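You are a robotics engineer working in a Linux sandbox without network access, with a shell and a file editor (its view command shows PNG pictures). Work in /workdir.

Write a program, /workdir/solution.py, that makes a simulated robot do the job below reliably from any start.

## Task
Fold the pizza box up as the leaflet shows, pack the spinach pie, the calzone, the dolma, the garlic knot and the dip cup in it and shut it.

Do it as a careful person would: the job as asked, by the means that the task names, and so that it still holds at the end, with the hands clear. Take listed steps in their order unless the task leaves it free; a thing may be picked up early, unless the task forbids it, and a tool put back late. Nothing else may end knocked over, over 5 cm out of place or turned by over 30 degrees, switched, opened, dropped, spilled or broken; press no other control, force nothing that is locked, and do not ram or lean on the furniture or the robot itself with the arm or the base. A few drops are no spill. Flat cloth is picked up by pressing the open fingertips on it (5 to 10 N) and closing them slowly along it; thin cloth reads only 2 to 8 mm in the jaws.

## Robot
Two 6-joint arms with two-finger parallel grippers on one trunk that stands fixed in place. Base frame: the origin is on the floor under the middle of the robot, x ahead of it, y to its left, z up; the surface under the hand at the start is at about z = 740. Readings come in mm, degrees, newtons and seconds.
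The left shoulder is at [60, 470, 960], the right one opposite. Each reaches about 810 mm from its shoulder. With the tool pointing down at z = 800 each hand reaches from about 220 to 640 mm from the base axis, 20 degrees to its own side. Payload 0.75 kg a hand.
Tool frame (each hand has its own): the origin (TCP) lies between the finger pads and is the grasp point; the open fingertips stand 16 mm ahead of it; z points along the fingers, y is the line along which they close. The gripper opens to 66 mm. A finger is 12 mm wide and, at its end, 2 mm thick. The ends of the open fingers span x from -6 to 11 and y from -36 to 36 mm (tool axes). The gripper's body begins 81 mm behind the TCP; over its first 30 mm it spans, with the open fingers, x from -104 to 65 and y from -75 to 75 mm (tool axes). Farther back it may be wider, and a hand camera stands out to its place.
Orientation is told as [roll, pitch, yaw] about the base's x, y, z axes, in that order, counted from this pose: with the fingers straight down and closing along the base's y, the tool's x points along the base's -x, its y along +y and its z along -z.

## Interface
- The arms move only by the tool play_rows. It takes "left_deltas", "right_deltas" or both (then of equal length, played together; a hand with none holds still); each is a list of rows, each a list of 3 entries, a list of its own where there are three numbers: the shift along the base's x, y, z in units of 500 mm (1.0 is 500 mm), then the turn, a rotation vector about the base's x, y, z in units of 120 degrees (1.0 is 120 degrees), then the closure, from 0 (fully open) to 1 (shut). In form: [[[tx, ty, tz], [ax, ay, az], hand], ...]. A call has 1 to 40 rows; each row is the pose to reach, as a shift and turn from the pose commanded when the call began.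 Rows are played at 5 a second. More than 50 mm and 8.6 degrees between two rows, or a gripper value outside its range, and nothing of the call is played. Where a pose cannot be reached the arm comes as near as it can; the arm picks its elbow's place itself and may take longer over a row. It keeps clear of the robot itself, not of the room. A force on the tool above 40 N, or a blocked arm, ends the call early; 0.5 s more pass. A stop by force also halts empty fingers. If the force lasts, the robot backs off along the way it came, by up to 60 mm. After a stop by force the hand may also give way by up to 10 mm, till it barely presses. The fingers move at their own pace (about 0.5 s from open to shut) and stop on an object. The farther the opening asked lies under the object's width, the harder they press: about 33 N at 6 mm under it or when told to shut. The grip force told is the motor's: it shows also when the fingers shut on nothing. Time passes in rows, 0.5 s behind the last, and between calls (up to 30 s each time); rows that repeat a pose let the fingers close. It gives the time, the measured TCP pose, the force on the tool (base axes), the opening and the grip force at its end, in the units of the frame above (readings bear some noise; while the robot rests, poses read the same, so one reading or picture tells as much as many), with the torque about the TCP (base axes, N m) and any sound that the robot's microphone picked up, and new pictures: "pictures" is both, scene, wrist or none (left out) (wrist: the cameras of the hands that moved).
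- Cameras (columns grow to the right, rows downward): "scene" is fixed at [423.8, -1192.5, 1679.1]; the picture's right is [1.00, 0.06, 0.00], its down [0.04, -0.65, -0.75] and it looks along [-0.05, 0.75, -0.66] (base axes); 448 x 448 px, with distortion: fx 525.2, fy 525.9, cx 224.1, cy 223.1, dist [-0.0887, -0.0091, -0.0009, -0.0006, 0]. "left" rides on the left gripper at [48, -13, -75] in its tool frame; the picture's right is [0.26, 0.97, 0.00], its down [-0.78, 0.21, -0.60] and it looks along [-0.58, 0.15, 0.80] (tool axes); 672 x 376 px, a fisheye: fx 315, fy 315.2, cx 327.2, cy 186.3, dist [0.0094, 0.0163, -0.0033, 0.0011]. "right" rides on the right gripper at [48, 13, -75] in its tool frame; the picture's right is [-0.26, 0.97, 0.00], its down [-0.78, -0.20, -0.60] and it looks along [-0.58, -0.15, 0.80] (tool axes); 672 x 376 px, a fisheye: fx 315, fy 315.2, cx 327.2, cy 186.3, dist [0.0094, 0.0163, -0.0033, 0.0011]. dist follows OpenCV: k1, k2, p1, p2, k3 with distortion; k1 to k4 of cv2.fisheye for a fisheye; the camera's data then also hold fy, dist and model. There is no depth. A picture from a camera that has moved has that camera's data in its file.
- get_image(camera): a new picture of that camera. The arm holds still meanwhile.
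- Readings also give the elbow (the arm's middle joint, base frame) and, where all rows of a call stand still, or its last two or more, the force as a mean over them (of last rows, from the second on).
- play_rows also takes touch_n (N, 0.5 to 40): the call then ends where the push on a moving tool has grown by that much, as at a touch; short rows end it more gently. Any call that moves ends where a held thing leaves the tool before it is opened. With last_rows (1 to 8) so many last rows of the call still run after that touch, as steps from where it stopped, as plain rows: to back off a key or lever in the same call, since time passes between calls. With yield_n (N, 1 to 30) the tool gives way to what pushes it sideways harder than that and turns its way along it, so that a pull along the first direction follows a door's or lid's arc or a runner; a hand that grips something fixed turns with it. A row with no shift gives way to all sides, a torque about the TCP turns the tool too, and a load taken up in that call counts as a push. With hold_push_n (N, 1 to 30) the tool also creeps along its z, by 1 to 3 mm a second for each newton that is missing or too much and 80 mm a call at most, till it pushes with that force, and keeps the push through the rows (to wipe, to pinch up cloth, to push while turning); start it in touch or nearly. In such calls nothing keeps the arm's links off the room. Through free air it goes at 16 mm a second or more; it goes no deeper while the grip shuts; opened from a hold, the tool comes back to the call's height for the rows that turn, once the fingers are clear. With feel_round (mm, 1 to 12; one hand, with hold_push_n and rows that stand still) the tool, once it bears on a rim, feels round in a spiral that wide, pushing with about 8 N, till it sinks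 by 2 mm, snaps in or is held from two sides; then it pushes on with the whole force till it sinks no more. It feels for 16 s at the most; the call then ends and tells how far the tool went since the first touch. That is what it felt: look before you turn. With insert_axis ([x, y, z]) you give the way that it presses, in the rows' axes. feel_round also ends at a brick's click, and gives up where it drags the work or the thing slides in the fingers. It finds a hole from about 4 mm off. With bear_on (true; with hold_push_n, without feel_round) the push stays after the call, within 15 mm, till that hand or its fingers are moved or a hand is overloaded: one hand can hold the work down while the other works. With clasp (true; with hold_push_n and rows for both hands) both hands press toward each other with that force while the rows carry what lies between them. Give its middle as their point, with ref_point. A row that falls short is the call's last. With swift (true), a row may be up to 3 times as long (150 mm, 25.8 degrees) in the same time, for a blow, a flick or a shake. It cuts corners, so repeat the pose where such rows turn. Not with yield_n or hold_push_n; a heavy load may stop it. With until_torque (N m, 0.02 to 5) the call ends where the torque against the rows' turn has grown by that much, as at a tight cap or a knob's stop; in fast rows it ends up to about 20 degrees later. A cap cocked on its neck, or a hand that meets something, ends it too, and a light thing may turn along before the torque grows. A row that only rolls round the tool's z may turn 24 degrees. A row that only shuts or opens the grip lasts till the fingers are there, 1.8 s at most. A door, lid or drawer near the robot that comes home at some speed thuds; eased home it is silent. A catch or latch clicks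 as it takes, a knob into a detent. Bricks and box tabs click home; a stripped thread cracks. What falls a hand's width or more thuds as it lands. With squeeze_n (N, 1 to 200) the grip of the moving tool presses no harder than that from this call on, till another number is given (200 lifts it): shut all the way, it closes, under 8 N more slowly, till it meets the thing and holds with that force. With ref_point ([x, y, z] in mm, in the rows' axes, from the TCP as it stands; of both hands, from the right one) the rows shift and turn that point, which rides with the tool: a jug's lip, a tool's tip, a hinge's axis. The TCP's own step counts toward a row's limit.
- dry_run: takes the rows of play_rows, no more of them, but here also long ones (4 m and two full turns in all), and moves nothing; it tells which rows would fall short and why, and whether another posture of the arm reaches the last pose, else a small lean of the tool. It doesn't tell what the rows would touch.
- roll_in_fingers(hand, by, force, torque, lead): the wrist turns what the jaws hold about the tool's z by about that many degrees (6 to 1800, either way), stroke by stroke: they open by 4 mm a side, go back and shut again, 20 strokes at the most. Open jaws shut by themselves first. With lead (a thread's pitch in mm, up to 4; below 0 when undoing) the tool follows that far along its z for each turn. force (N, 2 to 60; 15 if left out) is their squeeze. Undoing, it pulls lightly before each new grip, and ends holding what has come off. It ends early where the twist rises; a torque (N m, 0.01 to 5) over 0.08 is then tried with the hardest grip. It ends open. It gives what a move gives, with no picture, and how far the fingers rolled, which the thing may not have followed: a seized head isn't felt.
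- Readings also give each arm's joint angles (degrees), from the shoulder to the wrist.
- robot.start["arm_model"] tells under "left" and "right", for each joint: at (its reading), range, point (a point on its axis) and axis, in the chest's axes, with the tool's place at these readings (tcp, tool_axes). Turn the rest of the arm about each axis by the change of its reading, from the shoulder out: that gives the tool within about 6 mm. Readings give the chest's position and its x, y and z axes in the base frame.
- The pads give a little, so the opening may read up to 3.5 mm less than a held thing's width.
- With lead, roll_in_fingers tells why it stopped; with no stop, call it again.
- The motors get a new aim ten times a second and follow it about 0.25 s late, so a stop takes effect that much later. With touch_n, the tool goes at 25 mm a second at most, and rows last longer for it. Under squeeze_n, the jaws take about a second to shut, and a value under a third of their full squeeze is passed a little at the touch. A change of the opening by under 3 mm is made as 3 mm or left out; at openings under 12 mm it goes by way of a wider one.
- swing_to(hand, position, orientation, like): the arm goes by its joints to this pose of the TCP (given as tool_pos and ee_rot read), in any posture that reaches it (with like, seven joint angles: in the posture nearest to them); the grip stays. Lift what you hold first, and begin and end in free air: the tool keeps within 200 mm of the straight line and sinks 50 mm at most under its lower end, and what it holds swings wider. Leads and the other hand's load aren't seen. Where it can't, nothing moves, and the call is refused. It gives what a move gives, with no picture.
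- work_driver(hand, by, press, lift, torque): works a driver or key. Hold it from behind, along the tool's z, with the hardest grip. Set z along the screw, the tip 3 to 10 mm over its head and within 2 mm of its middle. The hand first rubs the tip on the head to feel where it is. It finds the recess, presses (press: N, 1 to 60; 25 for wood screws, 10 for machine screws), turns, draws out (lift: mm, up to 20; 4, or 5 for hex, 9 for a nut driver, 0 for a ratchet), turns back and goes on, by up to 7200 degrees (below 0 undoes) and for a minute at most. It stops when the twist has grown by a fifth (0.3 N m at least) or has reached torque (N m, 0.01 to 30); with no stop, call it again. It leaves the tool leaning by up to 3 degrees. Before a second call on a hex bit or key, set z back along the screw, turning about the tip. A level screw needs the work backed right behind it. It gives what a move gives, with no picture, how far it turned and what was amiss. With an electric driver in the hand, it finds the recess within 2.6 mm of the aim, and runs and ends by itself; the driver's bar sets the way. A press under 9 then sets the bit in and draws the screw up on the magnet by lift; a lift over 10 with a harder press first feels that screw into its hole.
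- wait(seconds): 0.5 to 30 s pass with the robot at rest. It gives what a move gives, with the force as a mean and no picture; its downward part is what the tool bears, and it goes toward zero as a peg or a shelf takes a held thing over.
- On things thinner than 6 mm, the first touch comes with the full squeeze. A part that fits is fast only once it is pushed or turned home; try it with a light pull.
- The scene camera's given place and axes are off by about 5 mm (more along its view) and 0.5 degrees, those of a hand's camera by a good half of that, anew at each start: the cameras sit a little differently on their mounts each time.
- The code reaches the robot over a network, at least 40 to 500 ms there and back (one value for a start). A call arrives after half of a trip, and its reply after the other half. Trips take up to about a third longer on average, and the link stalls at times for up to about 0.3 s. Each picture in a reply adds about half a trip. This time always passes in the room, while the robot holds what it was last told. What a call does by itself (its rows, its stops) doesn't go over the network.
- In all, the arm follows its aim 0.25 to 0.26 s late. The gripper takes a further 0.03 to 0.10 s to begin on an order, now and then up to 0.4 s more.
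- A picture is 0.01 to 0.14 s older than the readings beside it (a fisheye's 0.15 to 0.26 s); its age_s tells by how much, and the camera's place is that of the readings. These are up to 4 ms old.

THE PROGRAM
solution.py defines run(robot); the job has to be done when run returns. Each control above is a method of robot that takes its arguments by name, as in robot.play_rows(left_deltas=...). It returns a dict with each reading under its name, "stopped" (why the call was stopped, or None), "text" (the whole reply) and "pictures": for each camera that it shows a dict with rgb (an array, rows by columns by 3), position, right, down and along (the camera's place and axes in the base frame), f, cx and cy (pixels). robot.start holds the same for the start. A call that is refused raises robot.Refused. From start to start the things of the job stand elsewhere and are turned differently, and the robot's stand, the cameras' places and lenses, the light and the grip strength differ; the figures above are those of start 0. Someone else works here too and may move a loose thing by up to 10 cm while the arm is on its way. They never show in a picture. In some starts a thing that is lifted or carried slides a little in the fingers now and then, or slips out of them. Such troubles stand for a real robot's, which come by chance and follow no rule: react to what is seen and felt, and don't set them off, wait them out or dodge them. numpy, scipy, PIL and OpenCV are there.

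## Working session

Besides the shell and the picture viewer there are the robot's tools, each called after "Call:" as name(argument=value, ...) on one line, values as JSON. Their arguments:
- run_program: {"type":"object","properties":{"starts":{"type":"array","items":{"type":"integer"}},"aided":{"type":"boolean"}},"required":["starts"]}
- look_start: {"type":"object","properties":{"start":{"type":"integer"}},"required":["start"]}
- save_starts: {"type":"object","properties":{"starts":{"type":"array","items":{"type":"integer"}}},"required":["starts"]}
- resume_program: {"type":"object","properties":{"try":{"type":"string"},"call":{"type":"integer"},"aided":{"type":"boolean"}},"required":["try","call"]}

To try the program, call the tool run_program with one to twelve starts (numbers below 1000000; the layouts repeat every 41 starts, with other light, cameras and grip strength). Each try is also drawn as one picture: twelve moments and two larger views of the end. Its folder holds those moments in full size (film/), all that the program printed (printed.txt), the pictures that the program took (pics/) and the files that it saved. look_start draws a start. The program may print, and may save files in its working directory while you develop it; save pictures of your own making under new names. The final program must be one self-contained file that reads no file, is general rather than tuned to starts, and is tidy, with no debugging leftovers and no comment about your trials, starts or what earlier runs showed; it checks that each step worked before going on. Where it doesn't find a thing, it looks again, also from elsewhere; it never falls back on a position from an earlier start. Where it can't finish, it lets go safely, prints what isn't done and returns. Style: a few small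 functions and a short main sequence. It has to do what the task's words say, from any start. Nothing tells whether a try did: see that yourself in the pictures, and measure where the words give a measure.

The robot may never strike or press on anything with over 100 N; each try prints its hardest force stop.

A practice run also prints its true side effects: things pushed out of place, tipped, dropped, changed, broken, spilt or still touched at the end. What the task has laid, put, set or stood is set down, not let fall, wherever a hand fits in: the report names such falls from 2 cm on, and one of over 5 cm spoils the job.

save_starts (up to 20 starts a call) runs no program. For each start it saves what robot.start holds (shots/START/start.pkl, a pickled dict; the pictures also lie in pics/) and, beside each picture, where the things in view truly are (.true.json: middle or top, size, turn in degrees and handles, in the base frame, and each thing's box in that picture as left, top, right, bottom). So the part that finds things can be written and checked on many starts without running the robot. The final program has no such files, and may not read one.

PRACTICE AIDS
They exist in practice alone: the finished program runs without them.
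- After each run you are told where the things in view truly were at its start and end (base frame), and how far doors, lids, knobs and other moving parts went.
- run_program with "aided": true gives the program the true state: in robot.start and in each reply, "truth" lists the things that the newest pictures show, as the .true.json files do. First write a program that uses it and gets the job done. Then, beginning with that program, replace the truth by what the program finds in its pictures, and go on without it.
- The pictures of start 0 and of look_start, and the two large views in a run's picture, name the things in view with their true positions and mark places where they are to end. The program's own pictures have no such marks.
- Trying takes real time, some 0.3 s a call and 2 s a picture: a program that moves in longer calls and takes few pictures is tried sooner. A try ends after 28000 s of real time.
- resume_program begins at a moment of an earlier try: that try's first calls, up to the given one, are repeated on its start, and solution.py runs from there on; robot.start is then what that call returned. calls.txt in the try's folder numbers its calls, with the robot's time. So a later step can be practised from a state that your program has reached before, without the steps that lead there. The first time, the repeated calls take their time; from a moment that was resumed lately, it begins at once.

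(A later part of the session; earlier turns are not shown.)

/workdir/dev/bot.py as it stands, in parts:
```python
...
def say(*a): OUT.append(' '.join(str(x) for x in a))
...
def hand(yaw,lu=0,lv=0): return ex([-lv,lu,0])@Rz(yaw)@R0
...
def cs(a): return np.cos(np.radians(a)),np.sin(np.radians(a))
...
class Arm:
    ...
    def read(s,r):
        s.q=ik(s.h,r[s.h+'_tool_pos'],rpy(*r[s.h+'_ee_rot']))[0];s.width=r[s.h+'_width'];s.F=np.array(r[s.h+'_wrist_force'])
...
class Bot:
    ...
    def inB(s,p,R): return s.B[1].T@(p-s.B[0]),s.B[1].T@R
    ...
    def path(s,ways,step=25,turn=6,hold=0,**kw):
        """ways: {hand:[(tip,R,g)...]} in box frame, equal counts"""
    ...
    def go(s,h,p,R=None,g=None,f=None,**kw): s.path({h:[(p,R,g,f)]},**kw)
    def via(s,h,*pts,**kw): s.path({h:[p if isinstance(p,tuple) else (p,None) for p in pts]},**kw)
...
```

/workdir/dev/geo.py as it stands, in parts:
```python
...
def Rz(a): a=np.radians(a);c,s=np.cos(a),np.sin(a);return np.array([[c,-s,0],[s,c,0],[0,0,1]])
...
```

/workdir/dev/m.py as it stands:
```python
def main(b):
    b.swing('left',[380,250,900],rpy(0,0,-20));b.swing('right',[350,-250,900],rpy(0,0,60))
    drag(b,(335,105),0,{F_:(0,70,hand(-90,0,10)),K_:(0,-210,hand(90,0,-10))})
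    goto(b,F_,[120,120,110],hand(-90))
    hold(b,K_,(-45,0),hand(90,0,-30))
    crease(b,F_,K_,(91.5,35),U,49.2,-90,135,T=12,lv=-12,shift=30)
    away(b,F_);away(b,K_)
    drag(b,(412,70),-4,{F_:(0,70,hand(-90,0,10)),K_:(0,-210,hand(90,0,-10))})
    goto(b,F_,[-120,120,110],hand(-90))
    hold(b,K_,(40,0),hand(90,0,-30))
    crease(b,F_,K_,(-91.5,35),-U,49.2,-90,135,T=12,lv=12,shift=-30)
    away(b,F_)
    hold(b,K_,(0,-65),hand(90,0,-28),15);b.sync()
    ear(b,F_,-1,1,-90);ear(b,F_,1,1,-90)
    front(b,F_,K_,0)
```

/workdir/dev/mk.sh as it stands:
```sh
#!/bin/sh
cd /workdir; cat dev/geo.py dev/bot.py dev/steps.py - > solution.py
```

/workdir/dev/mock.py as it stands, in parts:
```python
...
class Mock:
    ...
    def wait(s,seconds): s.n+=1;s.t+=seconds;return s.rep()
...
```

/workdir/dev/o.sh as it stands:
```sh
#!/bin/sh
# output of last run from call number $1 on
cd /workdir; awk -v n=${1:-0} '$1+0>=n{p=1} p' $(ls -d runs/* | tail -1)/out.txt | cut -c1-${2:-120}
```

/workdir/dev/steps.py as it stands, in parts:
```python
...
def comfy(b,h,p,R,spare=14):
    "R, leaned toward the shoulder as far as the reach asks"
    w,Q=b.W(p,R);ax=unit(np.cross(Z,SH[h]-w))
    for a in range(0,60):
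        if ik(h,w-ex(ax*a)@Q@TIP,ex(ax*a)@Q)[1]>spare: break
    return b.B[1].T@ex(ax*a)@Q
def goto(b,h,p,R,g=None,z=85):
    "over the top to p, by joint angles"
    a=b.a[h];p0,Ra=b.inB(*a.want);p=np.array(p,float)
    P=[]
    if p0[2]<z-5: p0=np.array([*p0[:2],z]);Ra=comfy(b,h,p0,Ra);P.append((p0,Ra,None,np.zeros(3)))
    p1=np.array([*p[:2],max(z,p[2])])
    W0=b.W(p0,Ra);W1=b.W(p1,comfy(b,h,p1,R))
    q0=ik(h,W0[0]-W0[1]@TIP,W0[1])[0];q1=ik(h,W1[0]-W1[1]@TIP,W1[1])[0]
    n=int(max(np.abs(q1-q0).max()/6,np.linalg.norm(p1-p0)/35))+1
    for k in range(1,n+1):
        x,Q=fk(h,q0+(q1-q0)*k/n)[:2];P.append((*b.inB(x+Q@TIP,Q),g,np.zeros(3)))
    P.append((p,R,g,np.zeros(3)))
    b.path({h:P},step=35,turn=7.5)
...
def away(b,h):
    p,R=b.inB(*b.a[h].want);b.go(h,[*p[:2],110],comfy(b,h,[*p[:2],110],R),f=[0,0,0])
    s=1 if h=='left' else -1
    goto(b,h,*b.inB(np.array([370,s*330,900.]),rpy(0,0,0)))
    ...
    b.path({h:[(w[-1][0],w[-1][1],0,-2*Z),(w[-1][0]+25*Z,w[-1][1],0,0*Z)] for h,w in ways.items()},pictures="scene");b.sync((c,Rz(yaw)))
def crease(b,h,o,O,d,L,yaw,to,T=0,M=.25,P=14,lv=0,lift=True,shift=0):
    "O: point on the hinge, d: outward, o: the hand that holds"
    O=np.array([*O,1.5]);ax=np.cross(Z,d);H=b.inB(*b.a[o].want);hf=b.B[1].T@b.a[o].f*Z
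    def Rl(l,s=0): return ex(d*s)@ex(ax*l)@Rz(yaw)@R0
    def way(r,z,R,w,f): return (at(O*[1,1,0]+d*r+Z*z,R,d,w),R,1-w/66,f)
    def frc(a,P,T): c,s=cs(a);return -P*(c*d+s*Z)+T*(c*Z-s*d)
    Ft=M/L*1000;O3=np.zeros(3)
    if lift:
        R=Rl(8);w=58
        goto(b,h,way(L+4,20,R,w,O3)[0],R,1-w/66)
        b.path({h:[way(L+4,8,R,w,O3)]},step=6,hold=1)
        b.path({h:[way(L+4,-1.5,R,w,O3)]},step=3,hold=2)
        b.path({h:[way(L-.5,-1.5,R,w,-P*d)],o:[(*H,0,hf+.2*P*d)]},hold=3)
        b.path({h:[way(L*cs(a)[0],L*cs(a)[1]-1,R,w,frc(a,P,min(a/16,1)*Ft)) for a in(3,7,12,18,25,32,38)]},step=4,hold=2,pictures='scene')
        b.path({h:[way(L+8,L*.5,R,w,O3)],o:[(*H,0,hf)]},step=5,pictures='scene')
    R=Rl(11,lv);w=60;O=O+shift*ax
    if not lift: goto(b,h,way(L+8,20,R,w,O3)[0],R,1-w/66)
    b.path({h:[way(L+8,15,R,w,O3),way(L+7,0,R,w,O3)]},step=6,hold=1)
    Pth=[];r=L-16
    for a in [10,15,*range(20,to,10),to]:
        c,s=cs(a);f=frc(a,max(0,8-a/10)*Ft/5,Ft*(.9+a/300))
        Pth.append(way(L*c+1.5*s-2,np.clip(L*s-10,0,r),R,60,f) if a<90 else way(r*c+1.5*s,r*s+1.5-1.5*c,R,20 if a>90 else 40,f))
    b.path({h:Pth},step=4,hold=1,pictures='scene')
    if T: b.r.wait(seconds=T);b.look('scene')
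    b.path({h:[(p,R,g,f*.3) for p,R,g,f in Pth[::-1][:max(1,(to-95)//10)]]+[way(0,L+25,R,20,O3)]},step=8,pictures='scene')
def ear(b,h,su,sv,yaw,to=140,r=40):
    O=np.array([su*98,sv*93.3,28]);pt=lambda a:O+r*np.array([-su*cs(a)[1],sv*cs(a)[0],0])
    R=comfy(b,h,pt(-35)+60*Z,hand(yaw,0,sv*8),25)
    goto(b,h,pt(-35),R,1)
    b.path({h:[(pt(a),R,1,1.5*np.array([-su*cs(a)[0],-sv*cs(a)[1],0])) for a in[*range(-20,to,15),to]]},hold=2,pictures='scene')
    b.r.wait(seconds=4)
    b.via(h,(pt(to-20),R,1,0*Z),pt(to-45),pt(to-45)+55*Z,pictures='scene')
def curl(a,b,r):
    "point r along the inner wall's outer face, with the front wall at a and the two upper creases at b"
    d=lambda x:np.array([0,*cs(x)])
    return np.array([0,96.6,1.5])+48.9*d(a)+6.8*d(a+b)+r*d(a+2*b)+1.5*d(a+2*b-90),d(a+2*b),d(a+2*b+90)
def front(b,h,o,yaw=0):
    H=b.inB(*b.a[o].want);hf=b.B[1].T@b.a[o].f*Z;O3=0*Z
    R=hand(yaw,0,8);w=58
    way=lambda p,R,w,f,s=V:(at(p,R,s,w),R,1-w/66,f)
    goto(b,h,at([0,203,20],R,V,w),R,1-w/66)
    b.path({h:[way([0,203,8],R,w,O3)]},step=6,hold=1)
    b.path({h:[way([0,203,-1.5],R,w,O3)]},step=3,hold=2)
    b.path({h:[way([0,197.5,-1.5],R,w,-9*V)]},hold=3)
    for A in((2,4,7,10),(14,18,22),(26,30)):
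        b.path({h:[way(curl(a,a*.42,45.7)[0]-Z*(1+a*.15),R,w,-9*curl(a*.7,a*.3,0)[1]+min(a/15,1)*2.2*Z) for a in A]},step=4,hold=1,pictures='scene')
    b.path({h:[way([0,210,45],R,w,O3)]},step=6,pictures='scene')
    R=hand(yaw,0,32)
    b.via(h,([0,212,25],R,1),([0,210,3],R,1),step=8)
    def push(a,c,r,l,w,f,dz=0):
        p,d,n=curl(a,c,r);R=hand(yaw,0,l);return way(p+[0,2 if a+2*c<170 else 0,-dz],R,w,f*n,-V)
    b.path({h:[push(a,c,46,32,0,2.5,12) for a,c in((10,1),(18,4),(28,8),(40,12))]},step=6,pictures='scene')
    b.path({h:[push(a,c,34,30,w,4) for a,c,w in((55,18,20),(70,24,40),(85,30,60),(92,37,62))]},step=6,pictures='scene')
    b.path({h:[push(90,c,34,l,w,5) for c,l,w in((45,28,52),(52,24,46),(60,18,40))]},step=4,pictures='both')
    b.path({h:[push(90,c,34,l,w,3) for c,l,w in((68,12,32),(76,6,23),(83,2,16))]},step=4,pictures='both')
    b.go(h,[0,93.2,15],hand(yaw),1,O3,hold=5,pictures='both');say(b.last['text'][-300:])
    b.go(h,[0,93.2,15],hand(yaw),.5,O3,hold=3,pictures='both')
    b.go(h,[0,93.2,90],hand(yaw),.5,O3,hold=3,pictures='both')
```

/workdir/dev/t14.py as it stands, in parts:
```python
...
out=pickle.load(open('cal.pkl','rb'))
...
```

View /workdir/dev/v.png

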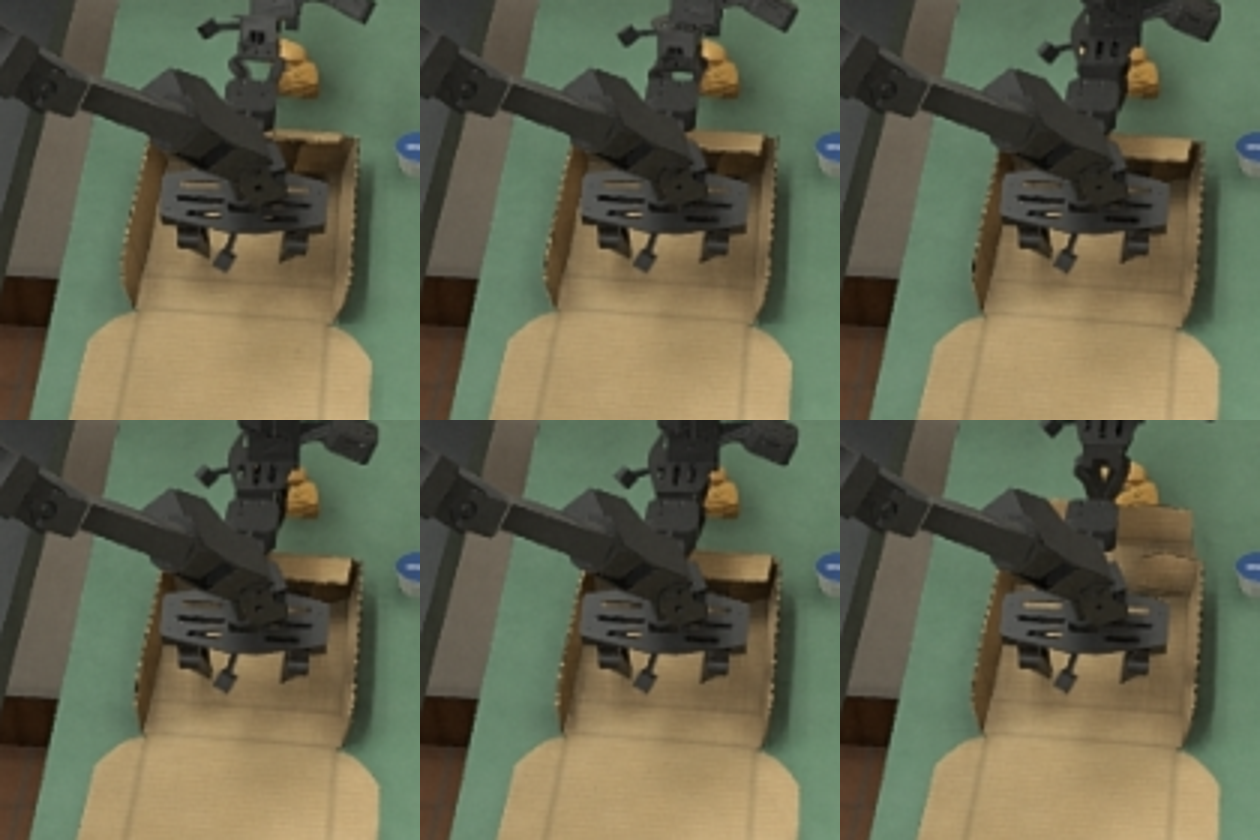

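```bash
cd /workdir; python3 - <<'E'
s=open('/workdir/dev/steps.py').read()
s=s.replace("def curl(a,b,r):","def curl(a,b,r,c=None):").replace('''    return np.array([0,96.6,1.5])+48.9*d(a)+6.8*d(a+b)+r*d(a+2*b)+1.5*d(a+2*b-90),d(a+2*b),d(a+2*b+90)''','''    e=a+b+(b if c is None else c)
    return np.array([0,96.6,1.5])+48.9*d(a)+6.8*d(a+b)+r*d(e)+1.5*d(e-90),d(e),d(e+90)''')
i=s.index("    def push(a,c");j=s.index("    b.go(h,[0,93.2,15],hand(yaw),1")
s=s[:i]+'''    def push(a,t,c,r,l,w,f,dz=0):
        p,d,n=curl(a,t,r,c);R=hand(yaw,0,l);p=p+[0,2 if a+t+c<150 else 0,-dz]
        if w is None: w=min((99-p[1])/cs(l)[0],64)
        return way(p,R,w,f*n,-V)
    b.path({h:[push(*x,46,32,0,2.5,12) for x in((3,13,0),(12,22,6),(25,28,10),(42,30,12))]},step=6,pictures='scene')
    b.path({h:[push(*x,34,30,w,3) for *x,w in((55,32,12,20),(70,36,12,40),(83,42,12,60))]},step=6,hold=1,pictures='scene')
    b.path({h:[push(87,*x,34,l,w,3.5) for *x,l,w in((55,13,28,55),(66,14,26,None))]},step=4,hold=1,pictures='both')
    b.path({h:[push(89,*x,34,l,None,4) for *x,l in((78,14,24),(88,16,22))]},step=4,hold=1,pictures='both')
    b.path({h:[push(90,*x,34,l,None,4) for *x,l in((90,30,18),(90,45,12))]},step=4,hold=1,pictures='both')
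    b.path({h:[push(90,*x,34,l,None,3) for *x,l in((90,58,6),(90,70,2))]},step=4,hold=1,pictures='both')
'''+s[j:]
s=s.replace("say(b.last['text'][-300:])","say([l for l in b.last['text'].split('\\n') if 'sound' in l or 'click' in l],list(b.last))")
open('/workdir/dev/steps.py','w').write(s)
E
sed -i 's/-90,135,T=12/-90,150,T=15/; s/ear(b,F_,-1,1,-90);ear(b,F_,1,1,-90)/ear(b,F_,-1,1,-90,108);ear(b,F_,1,1,-90,108)/' dev/m.py; sed -i 's/su\*98,sv/su*93,sv/' dev/steps.py; dev/mk.sh < dev/m.py; python3 dev/mock.py | tail -1
```

```text
[] 76 calls 177 s
```

Call:
run_program(starts=[0], aided=true)

```text
start 0: the program ran to its end; ended at 243 s after 77 calls; force stops 0; side effects: side box is still touched; picture: runs/030_start0/film.png
truly, at the start (base frame, mm): pizza box middle [398.0, -18.0, 741.0], turned 173.0 degrees; spinach pie middle [447.0, 289.0, 751.0], turned -113.0 degrees; pizza box inside top [398.0, -20.0, 743.0], turned 173.0 degrees; calzone middle [420.0, 380.0, 751.0], turned -29.0 degrees; dolma middle [316.0, -420.0, 750.0], turned 179.0 degrees; garlic knot middle [314.0, -585.0, 751.0], turned -111.0 degrees; dip cup middle [571.0, 173.0, 752.0], turned -172.0 degrees; pizza box right front ear middle [299.0, 118.0, 741.0], turned to -0.0 degrees (shut 90.0, open 0.0); pizza box front wall middle [414.0, 102.0, 741.0], turned to -0.0 degrees (shut 90.0, open 0.0); pizza box wall top middle [417.0, 130.0, 741.0], turned to -0.0 degrees (shut 90.0, open 0.0); pizza box inner wall middle [421.0, 157.0, 741.0], turned to 0.0 degrees (shut 90.0, open 0.0); pizza box right side middle [283.0, -3.0, 741.0], turned to 0.0 degrees (shut 90.0, open 0.0); pizza box left front ear middle [529.0, 88.0, 741.0], turned to -0.0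 degrees (shut 90.0, open 0.0); pizza box left side middle [513.0, -33.0, 741.0], turned to 0.0 degrees (shut 90.0, open 0.0); pizza box right back ear middle [267.0, -123.0, 741.0], turned to 0.0 degrees (shut 90.0, open 0.0); pizza box back wall middle [382.0, -138.0, 741.0], turned to -0.0 degrees (shut 90.0, open 0.0)
truly, at the end (base frame, mm): pizza box middle [415.0, 49.0, 741.0], turned 176.0 degrees; spinach pie middle [447.0, 310.0, 751.0], turned -137.0 degrees; pizza box inside top [415.0, 47.0, 743.0], turned 176.0 degrees; calzone middle [420.0, 380.0, 751.0], turned -29.0 degrees; dolma middle [316.0, -420.0, 750.0], turned 179.0 degrees; garlic knot middle [314.0, -585.0, 751.0], turned -111.0 degrees; dip cup middle [571.0, 173.0, 752.0], turned -172.0 degrees; pizza box back wall middle [405.0, -72.0, 742.0], turned to 0.2 degrees (shut 90.0, open 0.0); pizza box left back ear middle [501.0, -79.0, 766.0], turned to -0.4 degrees (shut 90.0, open 0.0); pizza box front wall middle [424.0, 170.0, 742.0], turned to 0.4 degrees (shut 90.0, open 0.0); pizza box right front ear middle [329.0, 178.0, 766.0], turned to 9.0 degrees (shut 90.0, open 0.0); pizza box left side middle [510.0, 42.0, 766.0], turned to 80.1 degrees (shut 90.0, open 0.0); pizza box wall top middle [426.0, 198.0, 742.0], turned to -1.6 degrees (shut 90.0, open 0.0); pizza box right side middle [315.0, 57.0, 765.0], turned to 70.1 degrees (shut 90.0, open 0.0); pizza box right back ear middle [301.0, -63.0, 763.0], turned to -10.6 degrees (shut 90.0, open 0.0); pizza box inner wall middle [428.0, 225.0, 746.0], turned to 10.9 degrees (shut 90.0, open 0.0)
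truly, parts that move: pizza box right front ear turns from 90 (shut) to 0 (open) degrees: -0 at the start, -24.7 to 23.7 on the way, 9 at the end; pizza box front wall turns from 90 (shut) to 0 (open) degrees: -0 at the start, -11.5 to 2.2 on the way, 0.4 at the end; pizza box wall top turns from 90 (shut) to 0 (open) degrees: -0 at the start, -1.6 to 14.8 on the way, -1.6 at the end; pizza box inner wall turns from 90 (shut) to 0 (open) degrees: 0 at the start, 0 to 31.5 on the way, 10.9 at the end; pizza box right side turns from 90 (shut) to 0 (open) degrees: 0 at the start, 0 to 145 on the way, 70.1 at the end; pizza box left front ear turns from 90 (shut) to 0 (open) degrees: -0 at the start, -8.6 to 0.1 on the way, -1.4 at the end; pizza box left side turns from 90 (shut) to 0 (open) degrees: 0 at the start, 0 to 138.7 on the way, 80.1 at the end; pizza box right back ear turns from 90 (shut) to 0 (open) degrees: 0 at the start, -10.7 to 0.1 on the way, -10.6 at the end
```

```bash
cd /workdir; dev/o.sh 19 | head -5;  dev/o.sh 42 400 | grep -v '^[0-9]* [lr] .*e .*[^0-9 .]$' | awk '$1+0>=65||/\(|\[./' | grep -v '^[345][0-9] '
```

```text
19 l [54 60 23.] e [-0 -4 5.6] F [3 1 9.] w 19.8 
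  (353, 96, 741, 179, 0) lfe=-4 ls=136
  (353, 96, 741, 179, 0) lfe=-9 ls=139
21 l [82 60 77.] e [ 0.7 -0.1 -1.8] F [ 1 0 -3.] w 19.8 
  (353, 96, 741, 179, 0) ls=82
  (403, 69, 741, 178, 0) ls=82 rfe=-13 rs=142
  (403, 69, 741, 178, 0) ls=82 rfe=-25 rs=145
  (403, 69, 741, 178, 0) ls=82 rfe=-11 rs=86
  (395, 59, 741, 178, 0) llw=1 ls=82 rbe=-11 rs=86
 sync [395.2 58.8 740 ] -1.8
  (414, 48, 745, 176, 2) bw=2 fw=-12 iw=3 ls=81 rbe=-11 rfe=24 rs=118 wt=6
  (416, 47, 741, 175, 0) iw=1 ls=81 rbe=-11 rfe=8 rs=87 wt=1
  (416, 48, 741, 175, 0) iw=1 lfe=-2 ls=80 rbe=-11 rs=86 wt=1
  (416, 48, 741, 175, 0) iw=1 lfe=-2 ls=80 rbe=-11 rs=86 wt=1
60 l [ -0 166 26.] e [-3.7 -7.6 -1.8] F [-0 5 -6.] w 58.9 
  (415, 48, 741, 175, 0) fw=2 iw=10 ls=80 rbe=-11 rfe=9 rs=80 wt=10
61 l [ 0 155 52.] e [-5.1 -8.9 -3.3] F [ 0 3 -7.] w 58.4 
  (415, 48, 743, 176, 1) bw=1 fw=2 iw=32 ls=80 rbe=-11 rfe=10 rs=70 wt=15
62 l [ -0 143 66.] e [ -8.4 -14.1 -0.5] F [ 0 -1 -3.] w 58.2 
  (415, 48, 741, 176, 0) iw=11 ls=80 rbe=-11 rfe=9 rs=70 wt=-2
63 l [ 0 181 49.] e [ 2.1 -0.6 0.3] F [ 4 -3 -3.] w 58.2 
  (415, 48, 741, 176, 0) iw=11 ls=80 rbe=-11 rfe=9 rs=70 wt=-2
64 l [ 0 210 3.] e [-0.5 0.8 -0.6] F [-1 0 4.] w 0.0 
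65 l [ 0 143 74.] e [-1.7 -4.5 -0.1] F [-0 -0 -4.] w 0.0 
  (415, 49, 741, 176, 0) iw=11 ls=80 rbe=-11 rfe=9 rs=70 wt=-2
66 l [ 0 103 65.] e [-4.1 -2.4 -1.3] F [-4 2 3.] w 60.0 
  (415, 49, 741, 176, 0) iw=11 ls=80 rbe=-11 rfe=9 rs=70 wt=-2
67 l [-0 80 53.] e [-2.6 0.2 -4.3] F [-3 3 1.] w 43.0 
  (415, 49, 741, 176, 0) iw=11 ls=80 rbe=-11 rfe=9 rs=70 wt=-2
68 l [ 0 78 36.] e [ 0.2 4.5 -6.2] F [-3 2 2.] w 46.0 
  (415, 49, 741, 176, 0) iw=11 ls=80 rbe=-11 rfe=9 rs=70 wt=-2
69 l [-0 82 24.] e [ 0.6 8.2 -4.8] F [-4 3 1.] w 35.0 
  (415, 49, 741, 176, 0) iw=11 lfe=-1 ls=80 rfe=9 rs=70 wt=-2
70 l [ 0 88 19.] e [ 1.8 6.9 -3 ] F [-4 5 1.] w 22.1 
  (415, 49, 741, 176, 0) iw=11 lfe=-1 ls=80 rfe=9 rs=70 wt=-2
71 l [ 0 93 15.] e [-0.6 -0.6 -0.4] F [-4 3 1.] w 0.0 
  (415, 49, 741, 176, 0) iw=11 lfe=-1 ls=80 rfe=9 rs=70 wt=-2
[] ['stopped', 'text', 'time', 'left_tool_pos', 'left_ee_rot', 'left_wrist_force', 'left_mean force', 'left_wrist_torque', 'left_width', 'left_gripper_force', 'left_joint angles', 'left_elbow', 'right_tool_pos', 'right_ee_rot', 'right_wrist_force', 'right_mean force', 'right_wrist_torque', 'right_width', 'right_gripper_force', 'right_joint angles', 'right_elbow', "left joints allow a turn about th
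72 l [ 0 93 15.] e [ 0.2 0.1 -0.4] F [-3 4 1.] w 32.9 
  (415, 49, 741, 176, 0) iw=11 lfe=-1 ls=80 rfe=9 rs=70 wt=-2
73 l [ 0 93 90.] e [-0.4 0.2 1.7] F [ 0 -1 -3.] w 32.9 
  (415, 49, 741, 176, 0) iw=11 ls=80 rbe=-11 rfe=9 rs=70 wt=-2
```

```bash
cd /workdir; python3 - <<'E'
s=open('/workdir/dev/steps.py').read()
i=s.index("def ear(");j=s.index("def curl")
s=s[:i]+'''def ear(b,h,su,sv,yaw,to=122,r=36,lean=(0,0)):
    O=np.array([su*93,sv*93.3,28]);k=su*sv
    def way(a,g,z=0): return (O+Rz(k*a)@[0,sv*r,z],hand(yaw+k*a,*lean),g,0*Z)
    goto(b,h,way(-5,0,35)[0],way(-5,0)[1],.45)
    b.path({h:[way(-5,.45),way(-5,.7)]},step=10,hold=1)
    b.path({h:[way(-5,1)]},hold=4,squeeze_n=15)
    b.path({h:[way(a,1) for a in[*range(10,to,15),to]]},hold=2,pictures='scene')
    b.r.wait(seconds=4)
    b.path({h:[way(a,1) for a in(100,85,70)]+[way(70,.75)]*3+[way(70,.75,45)]},squeeze_n=200,pictures='scene')
'''+s[j:]
s=s.replace('''    P=[]
    if p0[2]<z-5:''','''    P=[(p0+[0,0,k],Ra,None,np.zeros(3)) for k in(0,2,6,12)] if a.f.any() else []
    if p0[2]<z-5:''')
s=s.replace('''    p,R=b.inB(*b.a[h].want);b.go(h,[*p[:2],110],comfy(b,h,[*p[:2],110],R),f=[0,0,0])
''','')
s=s.replace("Ft*(.9+a/300))","Ft*(.9+a/300)+np.clip((a-130)*.5,0,jam))").replace("shift=0)","shift=0,jam=0)")
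s=s.replace(",list(b.last))",")")
open('/workdir/dev/steps.py','w').write(s)
E
sed -i 's/T=15/T=15,jam=8/; s/ear(b,F_,-1,1,-90,108);ear(b,F_,1,1,-90,108)/ear(b,F_,-1,1,90);ear(b,F_,1,1,-90)/; s/(0,-65),hand(90,0,-28)/(0,-65),hand(-90,0,-22)/' dev/m.py; dev/mk.sh < dev/m.py; python3 dev/mock.py | tail -12
cat > dev/a.sh <<'E'
#!/bin/sh
# angle lines (and stops) of last run from call $1 on; full lines from call $2 on
cd /workdir; awk -v n=${1:-0} -v m=${2:-9999} '$1+0>0{c=$1+0} c>=m{print;next} c>=n&&(/^ *\(/||/stopp|BAD|SHORT|^\[|^#/){print c":"$0}' $(ls -d runs/* | tail -1)/out.txt | cut -c1-170
E
chmod +x dev/a.sh
```

```text
call 17 {'hands': 4, 'low body right': 14}
call 19 {'hands': 9}
call 22 {'hands': 13}
call 24 {'low body right': 18}
call 33 {'low body right': 10}
call 37 {'low body right': 9}
call 39 {'low body right': 9}
call 46 {'low body right': 15}
call 48 {'low body right': 40}
call 69 {'low body left': 46}
call 70 {'low body left': 53}
[] 78 calls 202 s
```

Call:
run_program(starts=[0], aided=true)

```text
start 0: the program ran to its end; ended at 273 s after 79 calls; force stops 0; side effects: side box is still touched; picture: runs/031_start0/film.png
truly, at the start (base frame, mm): pizza box middle [398.0, -18.0, 741.0], turned 173.0 degrees; spinach pie middle [447.0, 289.0, 751.0], turned -113.0 degrees; pizza box inside top [398.0, -20.0, 743.0], turned 173.0 degrees; calzone middle [420.0, 380.0, 751.0], turned -29.0 degrees; dolma middle [316.0, -420.0, 750.0], turned 179.0 degrees; garlic knot middle [314.0, -585.0, 751.0], turned -111.0 degrees; dip cup middle [571.0, 173.0, 752.0], turned -172.0 degrees; pizza box right front ear middle [299.0, 118.0, 741.0], turned to -0.0 degrees (shut 90.0, open 0.0); pizza box front wall middle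 [414.0, 102.0, 741.0], turned to -0.0 degrees (shut 90.0, open 0.0); pizza box wall top middle [417.0, 130.0, 741.0], turned to -0.0 degrees (shut 90.0, open 0.0); pizza box inner wall middle [421.0, 157.0, 741.0], turned to 0.0 degrees (shut 90.0, open 0.0); pizza box right side middle [283.0, -3.0, 741.0], turned to 0.0 degrees (shut 90.0, open 0.0); pizza box left front ear middle [529.0, 88.0, 741.0], turned to -0.0 degrees (shut 90.0, open 0.0); pizza box left side middle [513.0, -33.0, 741.0], turned to 0.0 degrees (shut 90.0, open 0.0); pizza box right back ear middle [267.0, -123.0, 741.0], turned to 0.0 degrees (shut 90.0, open 0.0); pizza box back wall middle [382.0, -138.0, 741.0], turned to -0.0 degrees (shut 90.0, open 0.0)
truly, at the end (base frame, mm): pizza box middle [409.0, 80.0, 741.0], turned 177.0 degrees; spinach pie middle [447.0, 313.0, 751.0], turned -135.0 degrees; pizza box inside top [409.0, 79.0, 743.0], turned 177.0 degrees; calzone middle [420.0, 380.0, 751.0], turned -29.0 degrees; dolma middle [316.0, -420.0, 750.0], turned 179.0 degrees; garlic knot middle [314.0, -585.0, 751.0], turned -111.0 degrees; dip cup middle [571.0, 173.0, 752.0], turned -172.0 degrees; pizza box back wall middle [403.0, -41.0, 742.0], turned to 0.2 degrees (shut 90.0, open 0.0); pizza box left front ear middle [480.0, 180.0, 767.0], turned to 70.8 degrees (shut 90.0, open 0.0); pizza box right back ear middle [304.0, -34.0, 765.0], turned to -13.6 degrees (shut 90.0, open 0.0); pizza box right front ear middle [349.0, 187.0, 767.0], turned to 69.7 degrees (shut 90.0, open 0.0); pizza box front wall middle [416.0, 201.0, 742.0], turned to 0.1 degrees (shut 90.0, open 0.0); pizza box left back ear middle [502.0, -45.0, 766.0], turned to -14.8 degrees (shut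 90.0, open 0.0); pizza box right side middle [317.0, 85.0, 766.0], turned to 86.9 degrees (shut 90.0, open 0.0); pizza box wall top middle [417.0, 229.0, 742.0], turned to 5.1 degrees (shut 90.0, open 0.0); pizza box left side middle [502.0, 75.0, 766.0], turned to 87.4 degrees (shut 90.0, open 0.0)
truly, parts that move: pizza box right front ear turns from 90 (shut) to 0 (open) degrees: -0 at the start, -29.3 to 120.9 on the way, 69.7 at the end; pizza box front wall turns from 90 (shut) to 0 (open) degrees: -0 at the start, -0 to 13.4 on the way, 0.1 at the end; pizza box wall top turns from 90 (shut) to 0 (open) degrees: -0 at the start, -0 to 14.9 on the way, 5.1 at the end; pizza box inner wall turns from 90 (shut) to 0 (open) degrees: 0 at the start, -1.6 to 13.7 on the way, -1.5 at the end; pizza box right side turns from 90 (shut) to 0 (open) degrees: 0 at the start, 0 to 147 on the way, 86.9 at the end; pizza box left front ear turns from 90 (shut) to 0 (open) degrees: -0 at the start, -31.8 to 122.6 on the way, 70.8 at the end; pizza box left side turns from 90 (shut) to 0 (open) degrees: 0 at the start, 0 to 147.6 on the way, 87.4 at the end; pizza box right back ear turns from 90 (shut) to 0 (open) degrees: 0 at the start, -13.7 to 0.1 on the way, -13.6 at the end
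```

```bash
cd /workdir; dev/a.sh 19 70
```

```text
19:  (353, 96, 741, 179, 0) lfe=-13 ls=141
19:  (353, 96, 741, 179, 0) lfe=-32 ls=148
21:  (353, 96, 741, 179, 0) lfe=-15 ls=88
29:  (403, 78, 742, 178, 0) lfe=-15 ls=88 rlw=1
37:  (407, 79, 741, 177, 0) lbe=-15 lfe=-15 ls=83 rs=29
38:  (407, 79, 741, 177, 0) lbe=-15 lfe=-15 ls=83 rs=10
40:  (408, 79, 741, 177, 0) lbe=-15 lfe=-15 ls=83 rfe=-16 rs=143
40:  (408, 79, 741, 177, 0) lbe=-15 lfe=-15 ls=83 rfe=-29 rs=147
42:  (408, 79, 741, 177, 0) lbe=-15 lfe=-15 ls=83 rfe=-14 rs=88
46:  (408, 79, 741, 177, 0) lbe=-15 ls=83 rbe=-14 rlw=1 rs=88
51:  (408, 80, 741, 177, 0) lbe=-15 ls=83 rbe=-14 rfe=120 rs=86
52:  (408, 80, 741, 177, 0) lbe=-15 ls=83 rbe=-14 rfe=70 rs=87
56:  (409, 80, 741, 177, 0) lbe=-15 lfe=122 ls=89 rbe=-14 rs=87
57:  (409, 80, 741, 177, 0) lbe=-15 lfe=71 ls=88 rbe=-14 rs=87
62:  (409, 80, 741, 177, 0) fw=7 iw=5 lbe=-15 lfe=71 rbe=-14 rfe=70 rs=87 wt=6
63:  (409, 80, 741, 177, 0) fw=13 iw=14 lbe=-15 lfe=71 rbe=-14 rfe=70 rs=87 wt=15
64:  (409, 80, 741, 177, 0) iw=-2 lbe=-15 lfe=71 rbe=-14 rfe=70 rs=87 wt=5
65:  (409, 80, 741, 177, 0) iw=-2 lbe=-15 lfe=71 rbe=-14 rfe=70 rs=87 wt=5
67:  (409, 80, 741, 177, 0) iw=-2 lbe=-15 lfe=71 rbe=-14 rfe=70 rs=87 wt=5
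68:  (409, 80, 741, 177, 0) iw=-2 lbe=-15 lfe=71 rbe=-14 rfe=70 rs=87 wt=5
69:  (409, 80, 741, 177, 0) iw=-2 lbe=-15 lfe=71 rbe=-14 rfe=70 rs=87 wt=5
70 l [ 0 78 36.] e [-1.8 4.2 -4.8] F [-4 2 2.] w 46.0 
  (409, 80, 741, 177, 0) iw=-2 lbe=-15 lfe=71 rbe=-14 rfe=70 rs=87 wt=5
71 l [ 0 82 24.] e [ 1.5 9.5 -5.1] F [-5 3 1.] w 35.0 
  (409, 80, 741, 177, 0) iw=-2 lbe=-15 lfe=71 rbe=-14 rfe=70 rs=87 wt=5
72 l [-0 88 19.] e [ 1.2 7.9 -2.7] F [-5 4 1.] w 22.1 
  (409, 80, 741, 177, 0) iw=-2 lbe=-15 lfe=71 rbe=-14 rfe=70 rs=87 wt=5
73 l [ 0 93 15.] e [-0.3 0.1 -1.8] F [-1 1 0.] w 0.0 
  (409, 80, 741, 177, 0) iw=-2 lbe=-15 lfe=71 rbe=-14 rfe=70 rs=87 wt=5
[]
74 l [ 0 93 15.] e [ 0.4 0.8 -1.5] F [-2 1 2.] w 32.9 
  (409, 80, 741, 177, 0) iw=-2 lbe=-15 lfe=71 rbe=-14 rfe=70 rs=87 wt=5
75 l [ 0 93 90.] e [ 1.2 -0.1 0 ] F [ 1 -0 -4.] w 32.9 
  (409, 80, 741, 177, 0) lbe=-15 lfe=71 ls=87 rbe=-14 rfe=70 rs=87 wt=5
```

```bash
cd /workdir; python3 - <<'E'
s=open('/workdir/dev/steps.py').read()
i=s.index("    b.path({h:[way([0,197.5");j=s.index("    def push(a,t")
s=s[:i]+'''    b.path({h:[way([0,197.5,-1.5],R,w,-11*V)]},hold=3)
    def lift(e):
        c=min(e/2,13);p,d,n=curl(0,e-c,45.7,c);return way(p-Z,R,w,-11*d+min(e/20,1)*2.2*n)
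    for A in((4,9,16,24,32),(40,48,56)): b.path({h:[lift(e) for e in A]},step=4,hold=1,pictures='scene')
    b.path({h:[way([0,208,38],R,w,O3)]},step=6,pictures='scene')
    R=hand(yaw,0,32)
    b.via(h,([0,212,25],R,1),([0,210,.5],R,1),([0,196,.5],R,1),step=8)
'''+s[j:]
s=s.replace("((3,13,0),(12,22,6)","((2,17,3),(12,24,6)")
open('/workdir/dev/steps.py','w').write(s)
E
dev/mk.sh < dev/m.py; python3 dev/mock.py | tail -1
```

```text
[] 77 calls 200 s
```

Call:
run_program(starts=[0], aided=true)

```text
start 0: the program ran to its end; ended at 270 s after 78 calls; force stops 0; side effects: side box is still touched; picture: runs/032_start0/film.png
truly, at the start (base frame, mm): pizza box middle [398.0, -18.0, 741.0], turned 173.0 degrees; spinach pie middle [447.0, 289.0, 751.0], turned -113.0 degrees; pizza box inside top [398.0, -20.0, 743.0], turned 173.0 degrees; calzone middle [420.0, 380.0, 751.0], turned -29.0 degrees; dolma middle [316.0, -420.0, 750.0], turned 179.0 degrees; garlic knot middle [314.0, -585.0, 751.0], turned -111.0 degrees; dip cup middle [571.0, 173.0, 752.0], turned -172.0 degrees; pizza box right front ear middle [299.0, 118.0, 741.0], turned to -0.0 degrees (shut 90.0, open 0.0); pizza box front wall middle [414.0, 102.0, 741.0], turned to -0.0 degrees (shut 90.0, open 0.0); pizza box wall top middle [417.0, 130.0, 741.0], turned to -0.0 degrees (shut 90.0, open 0.0); pizza box inner wall middle [421.0, 157.0, 741.0], turned to 0.0 degrees (shut 90.0, open 0.0); pizza box right side middle [283.0, -3.0, 741.0], turned to 0.0 degrees (shut 90.0, open 0.0); pizza box left front ear middle [529.0, 88.0, 741.0], turned to -0.0 degrees (shut 90.0, open 0.0); pizza box left side middle [513.0, -33.0, 741.0], turned to 0.0 degrees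 (shut 90.0, open 0.0); pizza box right back ear middle [267.0, -123.0, 741.0], turned to 0.0 degrees (shut 90.0, open 0.0); pizza box back wall middle [382.0, -138.0, 741.0], turned to -0.0 degrees (shut 90.0, open 0.0)
truly, at the end (base frame, mm): pizza box middle [409.0, 81.0, 741.0], turned 177.0 degrees; spinach pie middle [446.0, 313.0, 751.0], turned -137.0 degrees; pizza box inside top [409.0, 79.0, 743.0], turned 177.0 degrees; calzone middle [420.0, 380.0, 751.0], turned -29.0 degrees; dolma middle [316.0, -420.0, 750.0], turned 179.0 degrees; garlic knot middle [314.0, -585.0, 751.0], turned -111.0 degrees; dip cup middle [571.0, 173.0, 752.0], turned -172.0 degrees; pizza box back wall middle [402.0, -40.0, 742.0], turned to 0.3 degrees (shut 90.0, open 0.0); pizza box left front ear middle [479.0, 180.0, 767.0], turned to 70.8 degrees (shut 90.0, open 0.0); pizza box right back ear middle [301.0, -33.0, 765.0], turned to -16.7 degrees (shut 90.0, open 0.0); pizza box right front ear middle [349.0, 188.0, 768.0], turned to 69.6 degrees (shut 90.0, open 0.0); pizza box front wall middle [415.0, 202.0, 742.0], turned to 0.3 degrees (shut 90.0, open 0.0); pizza box left back ear middle [501.0, -44.0, 766.0], turned to -14.6 degrees (shut 90.0, open 0.0); pizza box right side middle [316.0, 86.0, 766.0], turned to 86.7 degrees (shut 90.0, open 0.0); pizza box wall top middle [417.0, 230.0, 742.0], turned to -0.4 degrees (shut 90.0, open 0.0); pizza box left side middle [501.0, 76.0, 766.0], turned to 88.2 degrees (shut 90.0, open 0.0)
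truly, parts that move: pizza box right front ear turns from 90 (shut) to 0 (open) degrees: -0 at the start, -34.4 to 120.8 on the way, 69.6 at the end; pizza box front wall turns from 90 (shut) to 0 (open) degrees: -0 at the start, -0 to 8.3 on the way, 0.3 at the end; pizza box wall top turns from 90 (shut) to 0 (open) degrees: -0 at the start, -0.4 to 14.3 on the way, -0.4 at the end; pizza box inner wall turns from 90 (shut) to 0 (open) degrees: 0 at the start, -0.3 to 13.6 on the way, -0.3 at the end; pizza box right side turns from 90 (shut) to 0 (open) degrees: 0 at the start, 0 to 148.2 on the way, 86.7 at the end; pizza box left front ear turns from 90 (shut) to 0 (open) degrees: -0 at the start, -31.6 to 122.7 on the way, 70.8 at the end; pizza box left side turns from 90 (shut) to 0 (open) degrees: 0 at the start, 0 to 147.6 on the way, 88.2 at the end; pizza box right back ear turns from 90 (shut) to 0 (open) degrees: 0 at the start, -16.8 to 0.1 on the way, -16.7 at the end
```

```bash
cd /workdir; dev/a.sh 60 62
```

```text
62 l [ -0 163 30.] e [ 0.9 2.5 -1.3] F [ 2 10 -3.] w 59.1 
  (408, 81, 741, 177, 0) fw=6 iw=7 lbe=-15 lfe=71 rbe=-17 rfe=70 rs=87 wt=8
63 l [ -0 149 46.] e [ 0.7 10.4 -4.5] F [ 0 10 -1.] w 59.1 
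  (408, 81, 741, 177, 0) fw=8 iw=14 lbe=-15 lfe=71 rbe=-17 rfe=70 rs=87 wt=14
64 l [ 0 179 42.] e [ 0.1 -0.6 0.7] F [ 5 -3 -4.] w 57.7 
  (408, 81, 741, 177, 0) lbe=-15 lfe=71 rbe=-17 rfe=70 rs=87
65 l [ -0 196 0.] e [1.9 0.2 3.3] F [-6 3 9.] w 0.0 
66 l [ -0 143 74.] e [-2.9 -4 -0.3] F [ 1 1 -4.] w 0.0 
  (409, 81, 741, 177, 0) lbe=-15 lfe=71 rbe=-17 rfe=70 rs=87
67 l [ -0 103 65.] e [-4.7 -3.5 -1 ] F [-4 1 3.] w 60.0 
  (409, 81, 741, 177, 0) lbe=-15 lfe=71 rbe=-17 rfe=70 rs=87
68 l [-0 80 53.] e [-2.9 0.4 -3.5] F [-4 3 2.] w 43.0 
  (409, 81, 741, 177, 0) lbe=-15 lfe=71 rbe=-17 rfe=70 rs=87
69 l [-0 78 36.] e [-0.5 5.2 -4.7] F [-3 3 2.] w 46.0 
  (409, 81, 741, 177, 0) lbe=-15 lfe=71 rbe=-17 rfe=70 rs=87
70 l [ 0 82 24.] e [ 0.4 8.7 -4.9] F [-4 3 1.] w 35.0 
  (409, 81, 741, 177, 0) lbe=-15 lfe=71 rbe=-17 rfe=70 rs=87
71 l [-0 88 19.] e [ 0.6 7.4 -2.4] F [-5 4 2.] w 22.1 
  (409, 81, 741, 177, 0) lbe=-15 lfe=71 rbe=-17 rfe=70 rs=87
72 l [ 0 93 15.] e [-0.4 1 -1 ] F [-5 4 1.] w 0.0 
  (409, 81, 741, 177, 0) lbe=-15 lfe=71 rbe=-17 rfe=70 rs=87
[]
73 l [ 0 93 15.] e [-0.1 1.3 -1.1] F [-1 1 1.] w 32.9 
  (409, 81, 741, 177, 0) lbe=-15 lfe=71 rbe=-17 rfe=70 rs=87
74 l [ 0 93 90.] e [ 1.6 -0.8 -1.2] F [ 0 -1 -3.] w 32.9 
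  (409, 81, 741, 177, 0) lbe=-15 lfe=71 ls=88 rbe=-17 rfe=70 rs=87
```

```bash
cd /workdir; python3 - <<'E'
s=open('/workdir/dev/steps.py').read()
s=s.replace("-11*V)]}","-14*V)]}").replace("c=min(e/2,13);p,d,n=curl(0,e-c,45.7,c);return way(p-Z,R,w,-11*d+min(e/20,1)*2.2*n)","c=min(e*.42,14);a=c*.4;p,d,n=curl(a,e-c-a,45.7,c);return way(p-Z,R,w,-14*d+min(e/32,1)*5*n)")
s=s.replace("for A in((4,9,16,24,32),(40,48,56))","for A in((4,9,16,24,32,40,48,56),(64,72),)").replace("[0,208,38]","[0,208,50]")
open('/workdir/dev/steps.py','w').write(s)
E
dev/mk.sh < dev/m.py; python3 dev/mock.py | tail -1; sed -i 's/| cut -c1-170/| sed "s\/ [lr]be=-[0-9]*\/\/g" | cut -c1-170/' dev/a.sh
```

```text
[] 77 calls 203 s
```

Call:
run_program(starts=[0], aided=true)

```text
start 0: the program ran to its end; ended at 274 s after 78 calls; force stops 2, the hardest at 40 N; side effects: side pie broken; picture: runs/033_start0/film.png
truly, at the start (base frame, mm): pizza box middle [398.0, -18.0, 741.0], turned 173.0 degrees; spinach pie middle [447.0, 289.0, 751.0], turned -113.0 degrees; pizza box inside top [398.0, -20.0, 743.0], turned 173.0 degrees; calzone middle [420.0, 380.0, 751.0], turned -29.0 degrees; dolma middle [316.0, -420.0, 750.0], turned 179.0 degrees; garlic knot middle [314.0, -585.0, 751.0], turned -111.0 degrees; dip cup middle [571.0, 173.0, 752.0], turned -172.0 degrees; pizza box right front ear middle [299.0, 118.0, 741.0], turned to -0.0 degrees (shut 90.0, open 0.0); pizza box front wall middle [414.0, 102.0, 741.0], turned to -0.0 degrees (shut 90.0, open 0.0); pizza box wall top middle [417.0, 130.0, 741.0], turned to -0.0 degrees (shut 90.0, open 0.0); pizza box inner wall middle [421.0, 157.0, 741.0], turned to 0.0 degrees (shut 90.0, open 0.0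); pizza box right side middle [283.0, -3.0, 741.0], turned to 0.0 degrees (shut 90.0, open 0.0); pizza box left front ear middle [529.0, 88.0, 741.0], turned to -0.0 degrees (shut 90.0, open 0.0); pizza box left side middle [513.0, -33.0, 741.0], turned to 0.0 degrees (shut 90.0, open 0.0); pizza box right back ear middle [267.0, -123.0, 741.0], turned to 0.0 degrees (shut 90.0, open 0.0); pizza box back wall middle [382.0, -138.0, 741.0], turned to -0.0 degrees (shut 90.0, open 0.0)
truly, at the end (base frame, mm): pizza box middle [409.0, 88.0, 741.0], turned 178.0 degrees; spinach pie middle [451.0, 308.0, 750.0], turned -138.0 degrees; pizza box inside top [409.0, 86.0, 743.0], turned 178.0 degrees; calzone middle [420.0, 380.0, 751.0], turned -29.0 degrees; dolma middle [316.0, -420.0, 750.0], turned 179.0 degrees; garlic knot middle [314.0, -585.0, 751.0], turned -111.0 degrees; dip cup middle [571.0, 173.0, 752.0], turned -172.0 degrees; pizza box back wall middle [406.0, -33.0, 741.0], turned to -0.0 degrees (shut 90.0, open 0.0); pizza box inner wall middle [413.0, 198.0, 803.0], turned to 52.6 degrees (shut 90.0, open 0.0); pizza box wall top middle [413.0, 215.0, 783.0], turned to 32.3 degrees (shut 90.0, open 0.0); pizza box front wall middle [413.0, 200.0, 761.0], turned to 51.5 degrees (shut 90.0, open 0.0); pizza box right back ear middle [306.0, -29.0, 766.0], turned to -16.6 degrees (shut 90.0, open 0.0); pizza box left front ear middle [476.0, 182.0, 767.0], turned to 85.0 degrees (shut 90.0, open 0.0); pizza box right front ear middle [349.0, 185.0, 767.0], turned to 85.5 degrees (shut 90.0, open 0.0); pizza box left back ear middle [505.0, -35.0, 766.0], turned to -12.8 degrees (shut 90.0, open 0.0); pizza box right side middle [317.0, 91.0, 766.0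], turned to 87.7 degrees (shut 90.0, open 0.0)
truly, parts that move: pizza box right front ear turns from 90 (shut) to 0 (open) degrees: -0 at the start, -34 to 120.9 on the way, 85.5 at the end; pizza box front wall turns from 90 (shut) to 0 (open) degrees: -0 at the start, -0 to 92.8 on the way, 51.5 at the end; pizza box wall top turns from 90 (shut) to 0 (open) degrees: -0 at the start, -0 to 58 on the way, 32.3 at the end; pizza box inner wall turns from 90 (shut) to 0 (open) degrees: 0 at the start, -1.4 to 96 on the way, 52.6 at the end; pizza box right side turns from 90 (shut) to 0 (open) degrees: 0 at the start, 0 to 148.1 on the way, 87.7 at the end; pizza box left front ear turns from 90 (shut) to 0 (open) degrees: -0 at the start, -28.4 to 122.5 on the way, 85 at the end; pizza box left side turns from 90 (shut) to 0 (open) degrees: 0 at the start, 0 to 146.9 on the way, 88.2 at the end; pizza box right back ear turns from 90 (shut) to 0 (open) degrees: 0 at the start, -16.6 to 0.3 on the way, -16.6 at the end
```

```bash
cd /workdir; dev/a.sh 60 62
```

```text
62 l [ 0 148 51.] e [-1.4 -7.1 0.6] F [2 7 1.] w 58.4 
  (407, 80, 741, 178, 0) iw=15 lfe=71 rfe=70 rs=87 wt=48
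63 l [ 0 136 58.] e [-15.9 -17.4 -3.3] F [-4 3 1.] w 57.7 
  (407, 80, 741, 178, 0) fw=1 iw=-1 lfe=71 rfe=70 rs=87 wt=23
64 l [ -0 179 54.] e [-0.7 0 -0.9] F [ 6 -3 -4.] w 57.7 
  (407, 80, 741, 178, 0) fw=1 iw=-1 lfe=71 rfe=70 rs=87 wt=23
65 l [ 0 196 0.] e [ 1.7 -1.6 2.5] F [-2 -0 7.] w 0.0 
66 l [ -0 143 74.] e [-1.1 0.9 -2.5] F [-1 2 -4.] w 0.0 
  (407, 80, 741, 178, 0) fw=28 iw=9 lfe=72 rfe=72 rs=83 wt=50
67 l [ -0 103 65.] e [-0.3 -2.1 1.1] F [-2 3 4.] w 59.6 
  (407, 80, 741, 178, 0) fw=72 iw=11 lfe=84 rfe=84 rs=77 wt=58
68 l [-0 80 53.] e [ 1.3 -5.6 6.6] F [-7 3 14.] w 42.1 
  (407, 80, 741, 178, 0) fw=93 iw=8 lfe=106 rfe=106 rs=80 wt=55
69 l [ 3 72 60.] e [0 0 0.] F [ 2 -0 3.] w 46.0 stopped in row 6 (left hand): the force on the tool passed its limit at 40 N (the readings are from after the stop); the c
  (407, 80, 741, 178, 0) fw=93 iw=9 lfe=106 rfe=106 rs=80 wt=56
70 l [-0 82 24.] e [ 8.5 -9.3 30.8] F [-12 7 31.] w 35.2 
  (410, 76, 741, 177, 0) fw=92 iw=25 lfe=106 rfe=106 rs=82 wt=55
71 l [-0 88 19.] e [ 9.4 -11.1 33.2] F [-12 7 33.] w 26.0 
  (410, 76, 741, 177, 0) fw=92 iw=60 lfe=103 rfe=103 rs=83 wt=37
72 l [11 83 50.] e [0 0 0.] F [ 0 -1 4.] w 16.3 stopped in row 6 (left hand): the force on the tool passed its limit at 40 N (the readings are from after the stop); the c
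  (411, 74, 741, 177, 0) fw=88 iw=79 ls=85 rfe=90 rs=85 wt=40
[]
73 l [ 0 93 15.] e [ 3.9 -5.1 9.5] F [ 2 -1 4.] w 33.6 
  (410, 77, 741, 178, 0) fw=88 iw=96 ls=88 rfe=89 rs=88 wt=58
74 l [ 0 93 90.] e [ 5.4 -3.7 5.7] F [ 1 -1 -4.] w 33.4 
  (409, 88, 741, 178, 0) fw=52 iw=53 lfe=85 rfe=86 rs=88 wt=32
```

```bash
cd /workdir; python3 - <<'E'
s=open('/workdir/dev/steps.py').read()
s=s.replace("for A in((4,9,16,24,32,40,48,56),(64,72),)","for A in((4,9,16,24,32,40,48,56),)")
s=s.replace('''    b.path({h:[push(87,*x''','''    b.path({h:[push(89,42,12,34,30,62,3)]},step=6,hold=1,pictures='scene');b.r.wait(seconds=5)
    b.path({h:[push(*x,34,30,w,f) for *x,w,f in((70,32,5,55,1),(45,20,0,45,0))]},step=8,hold=2,pictures='scene')
    b.path({h:[push(*x,34,30,w,3) for *x,w in((55,32,12,45),(70,36,12,55),(83,42,12,60))]},step=6,hold=1,pictures='scene')
    b.path({h:[push(87,*x''')
open('/workdir/dev/steps.py','w').write(s)
E
dev/mk.sh < dev/m.py; python3 dev/mock.py | tail -1
```

```text
[] 80 calls 212 s
```

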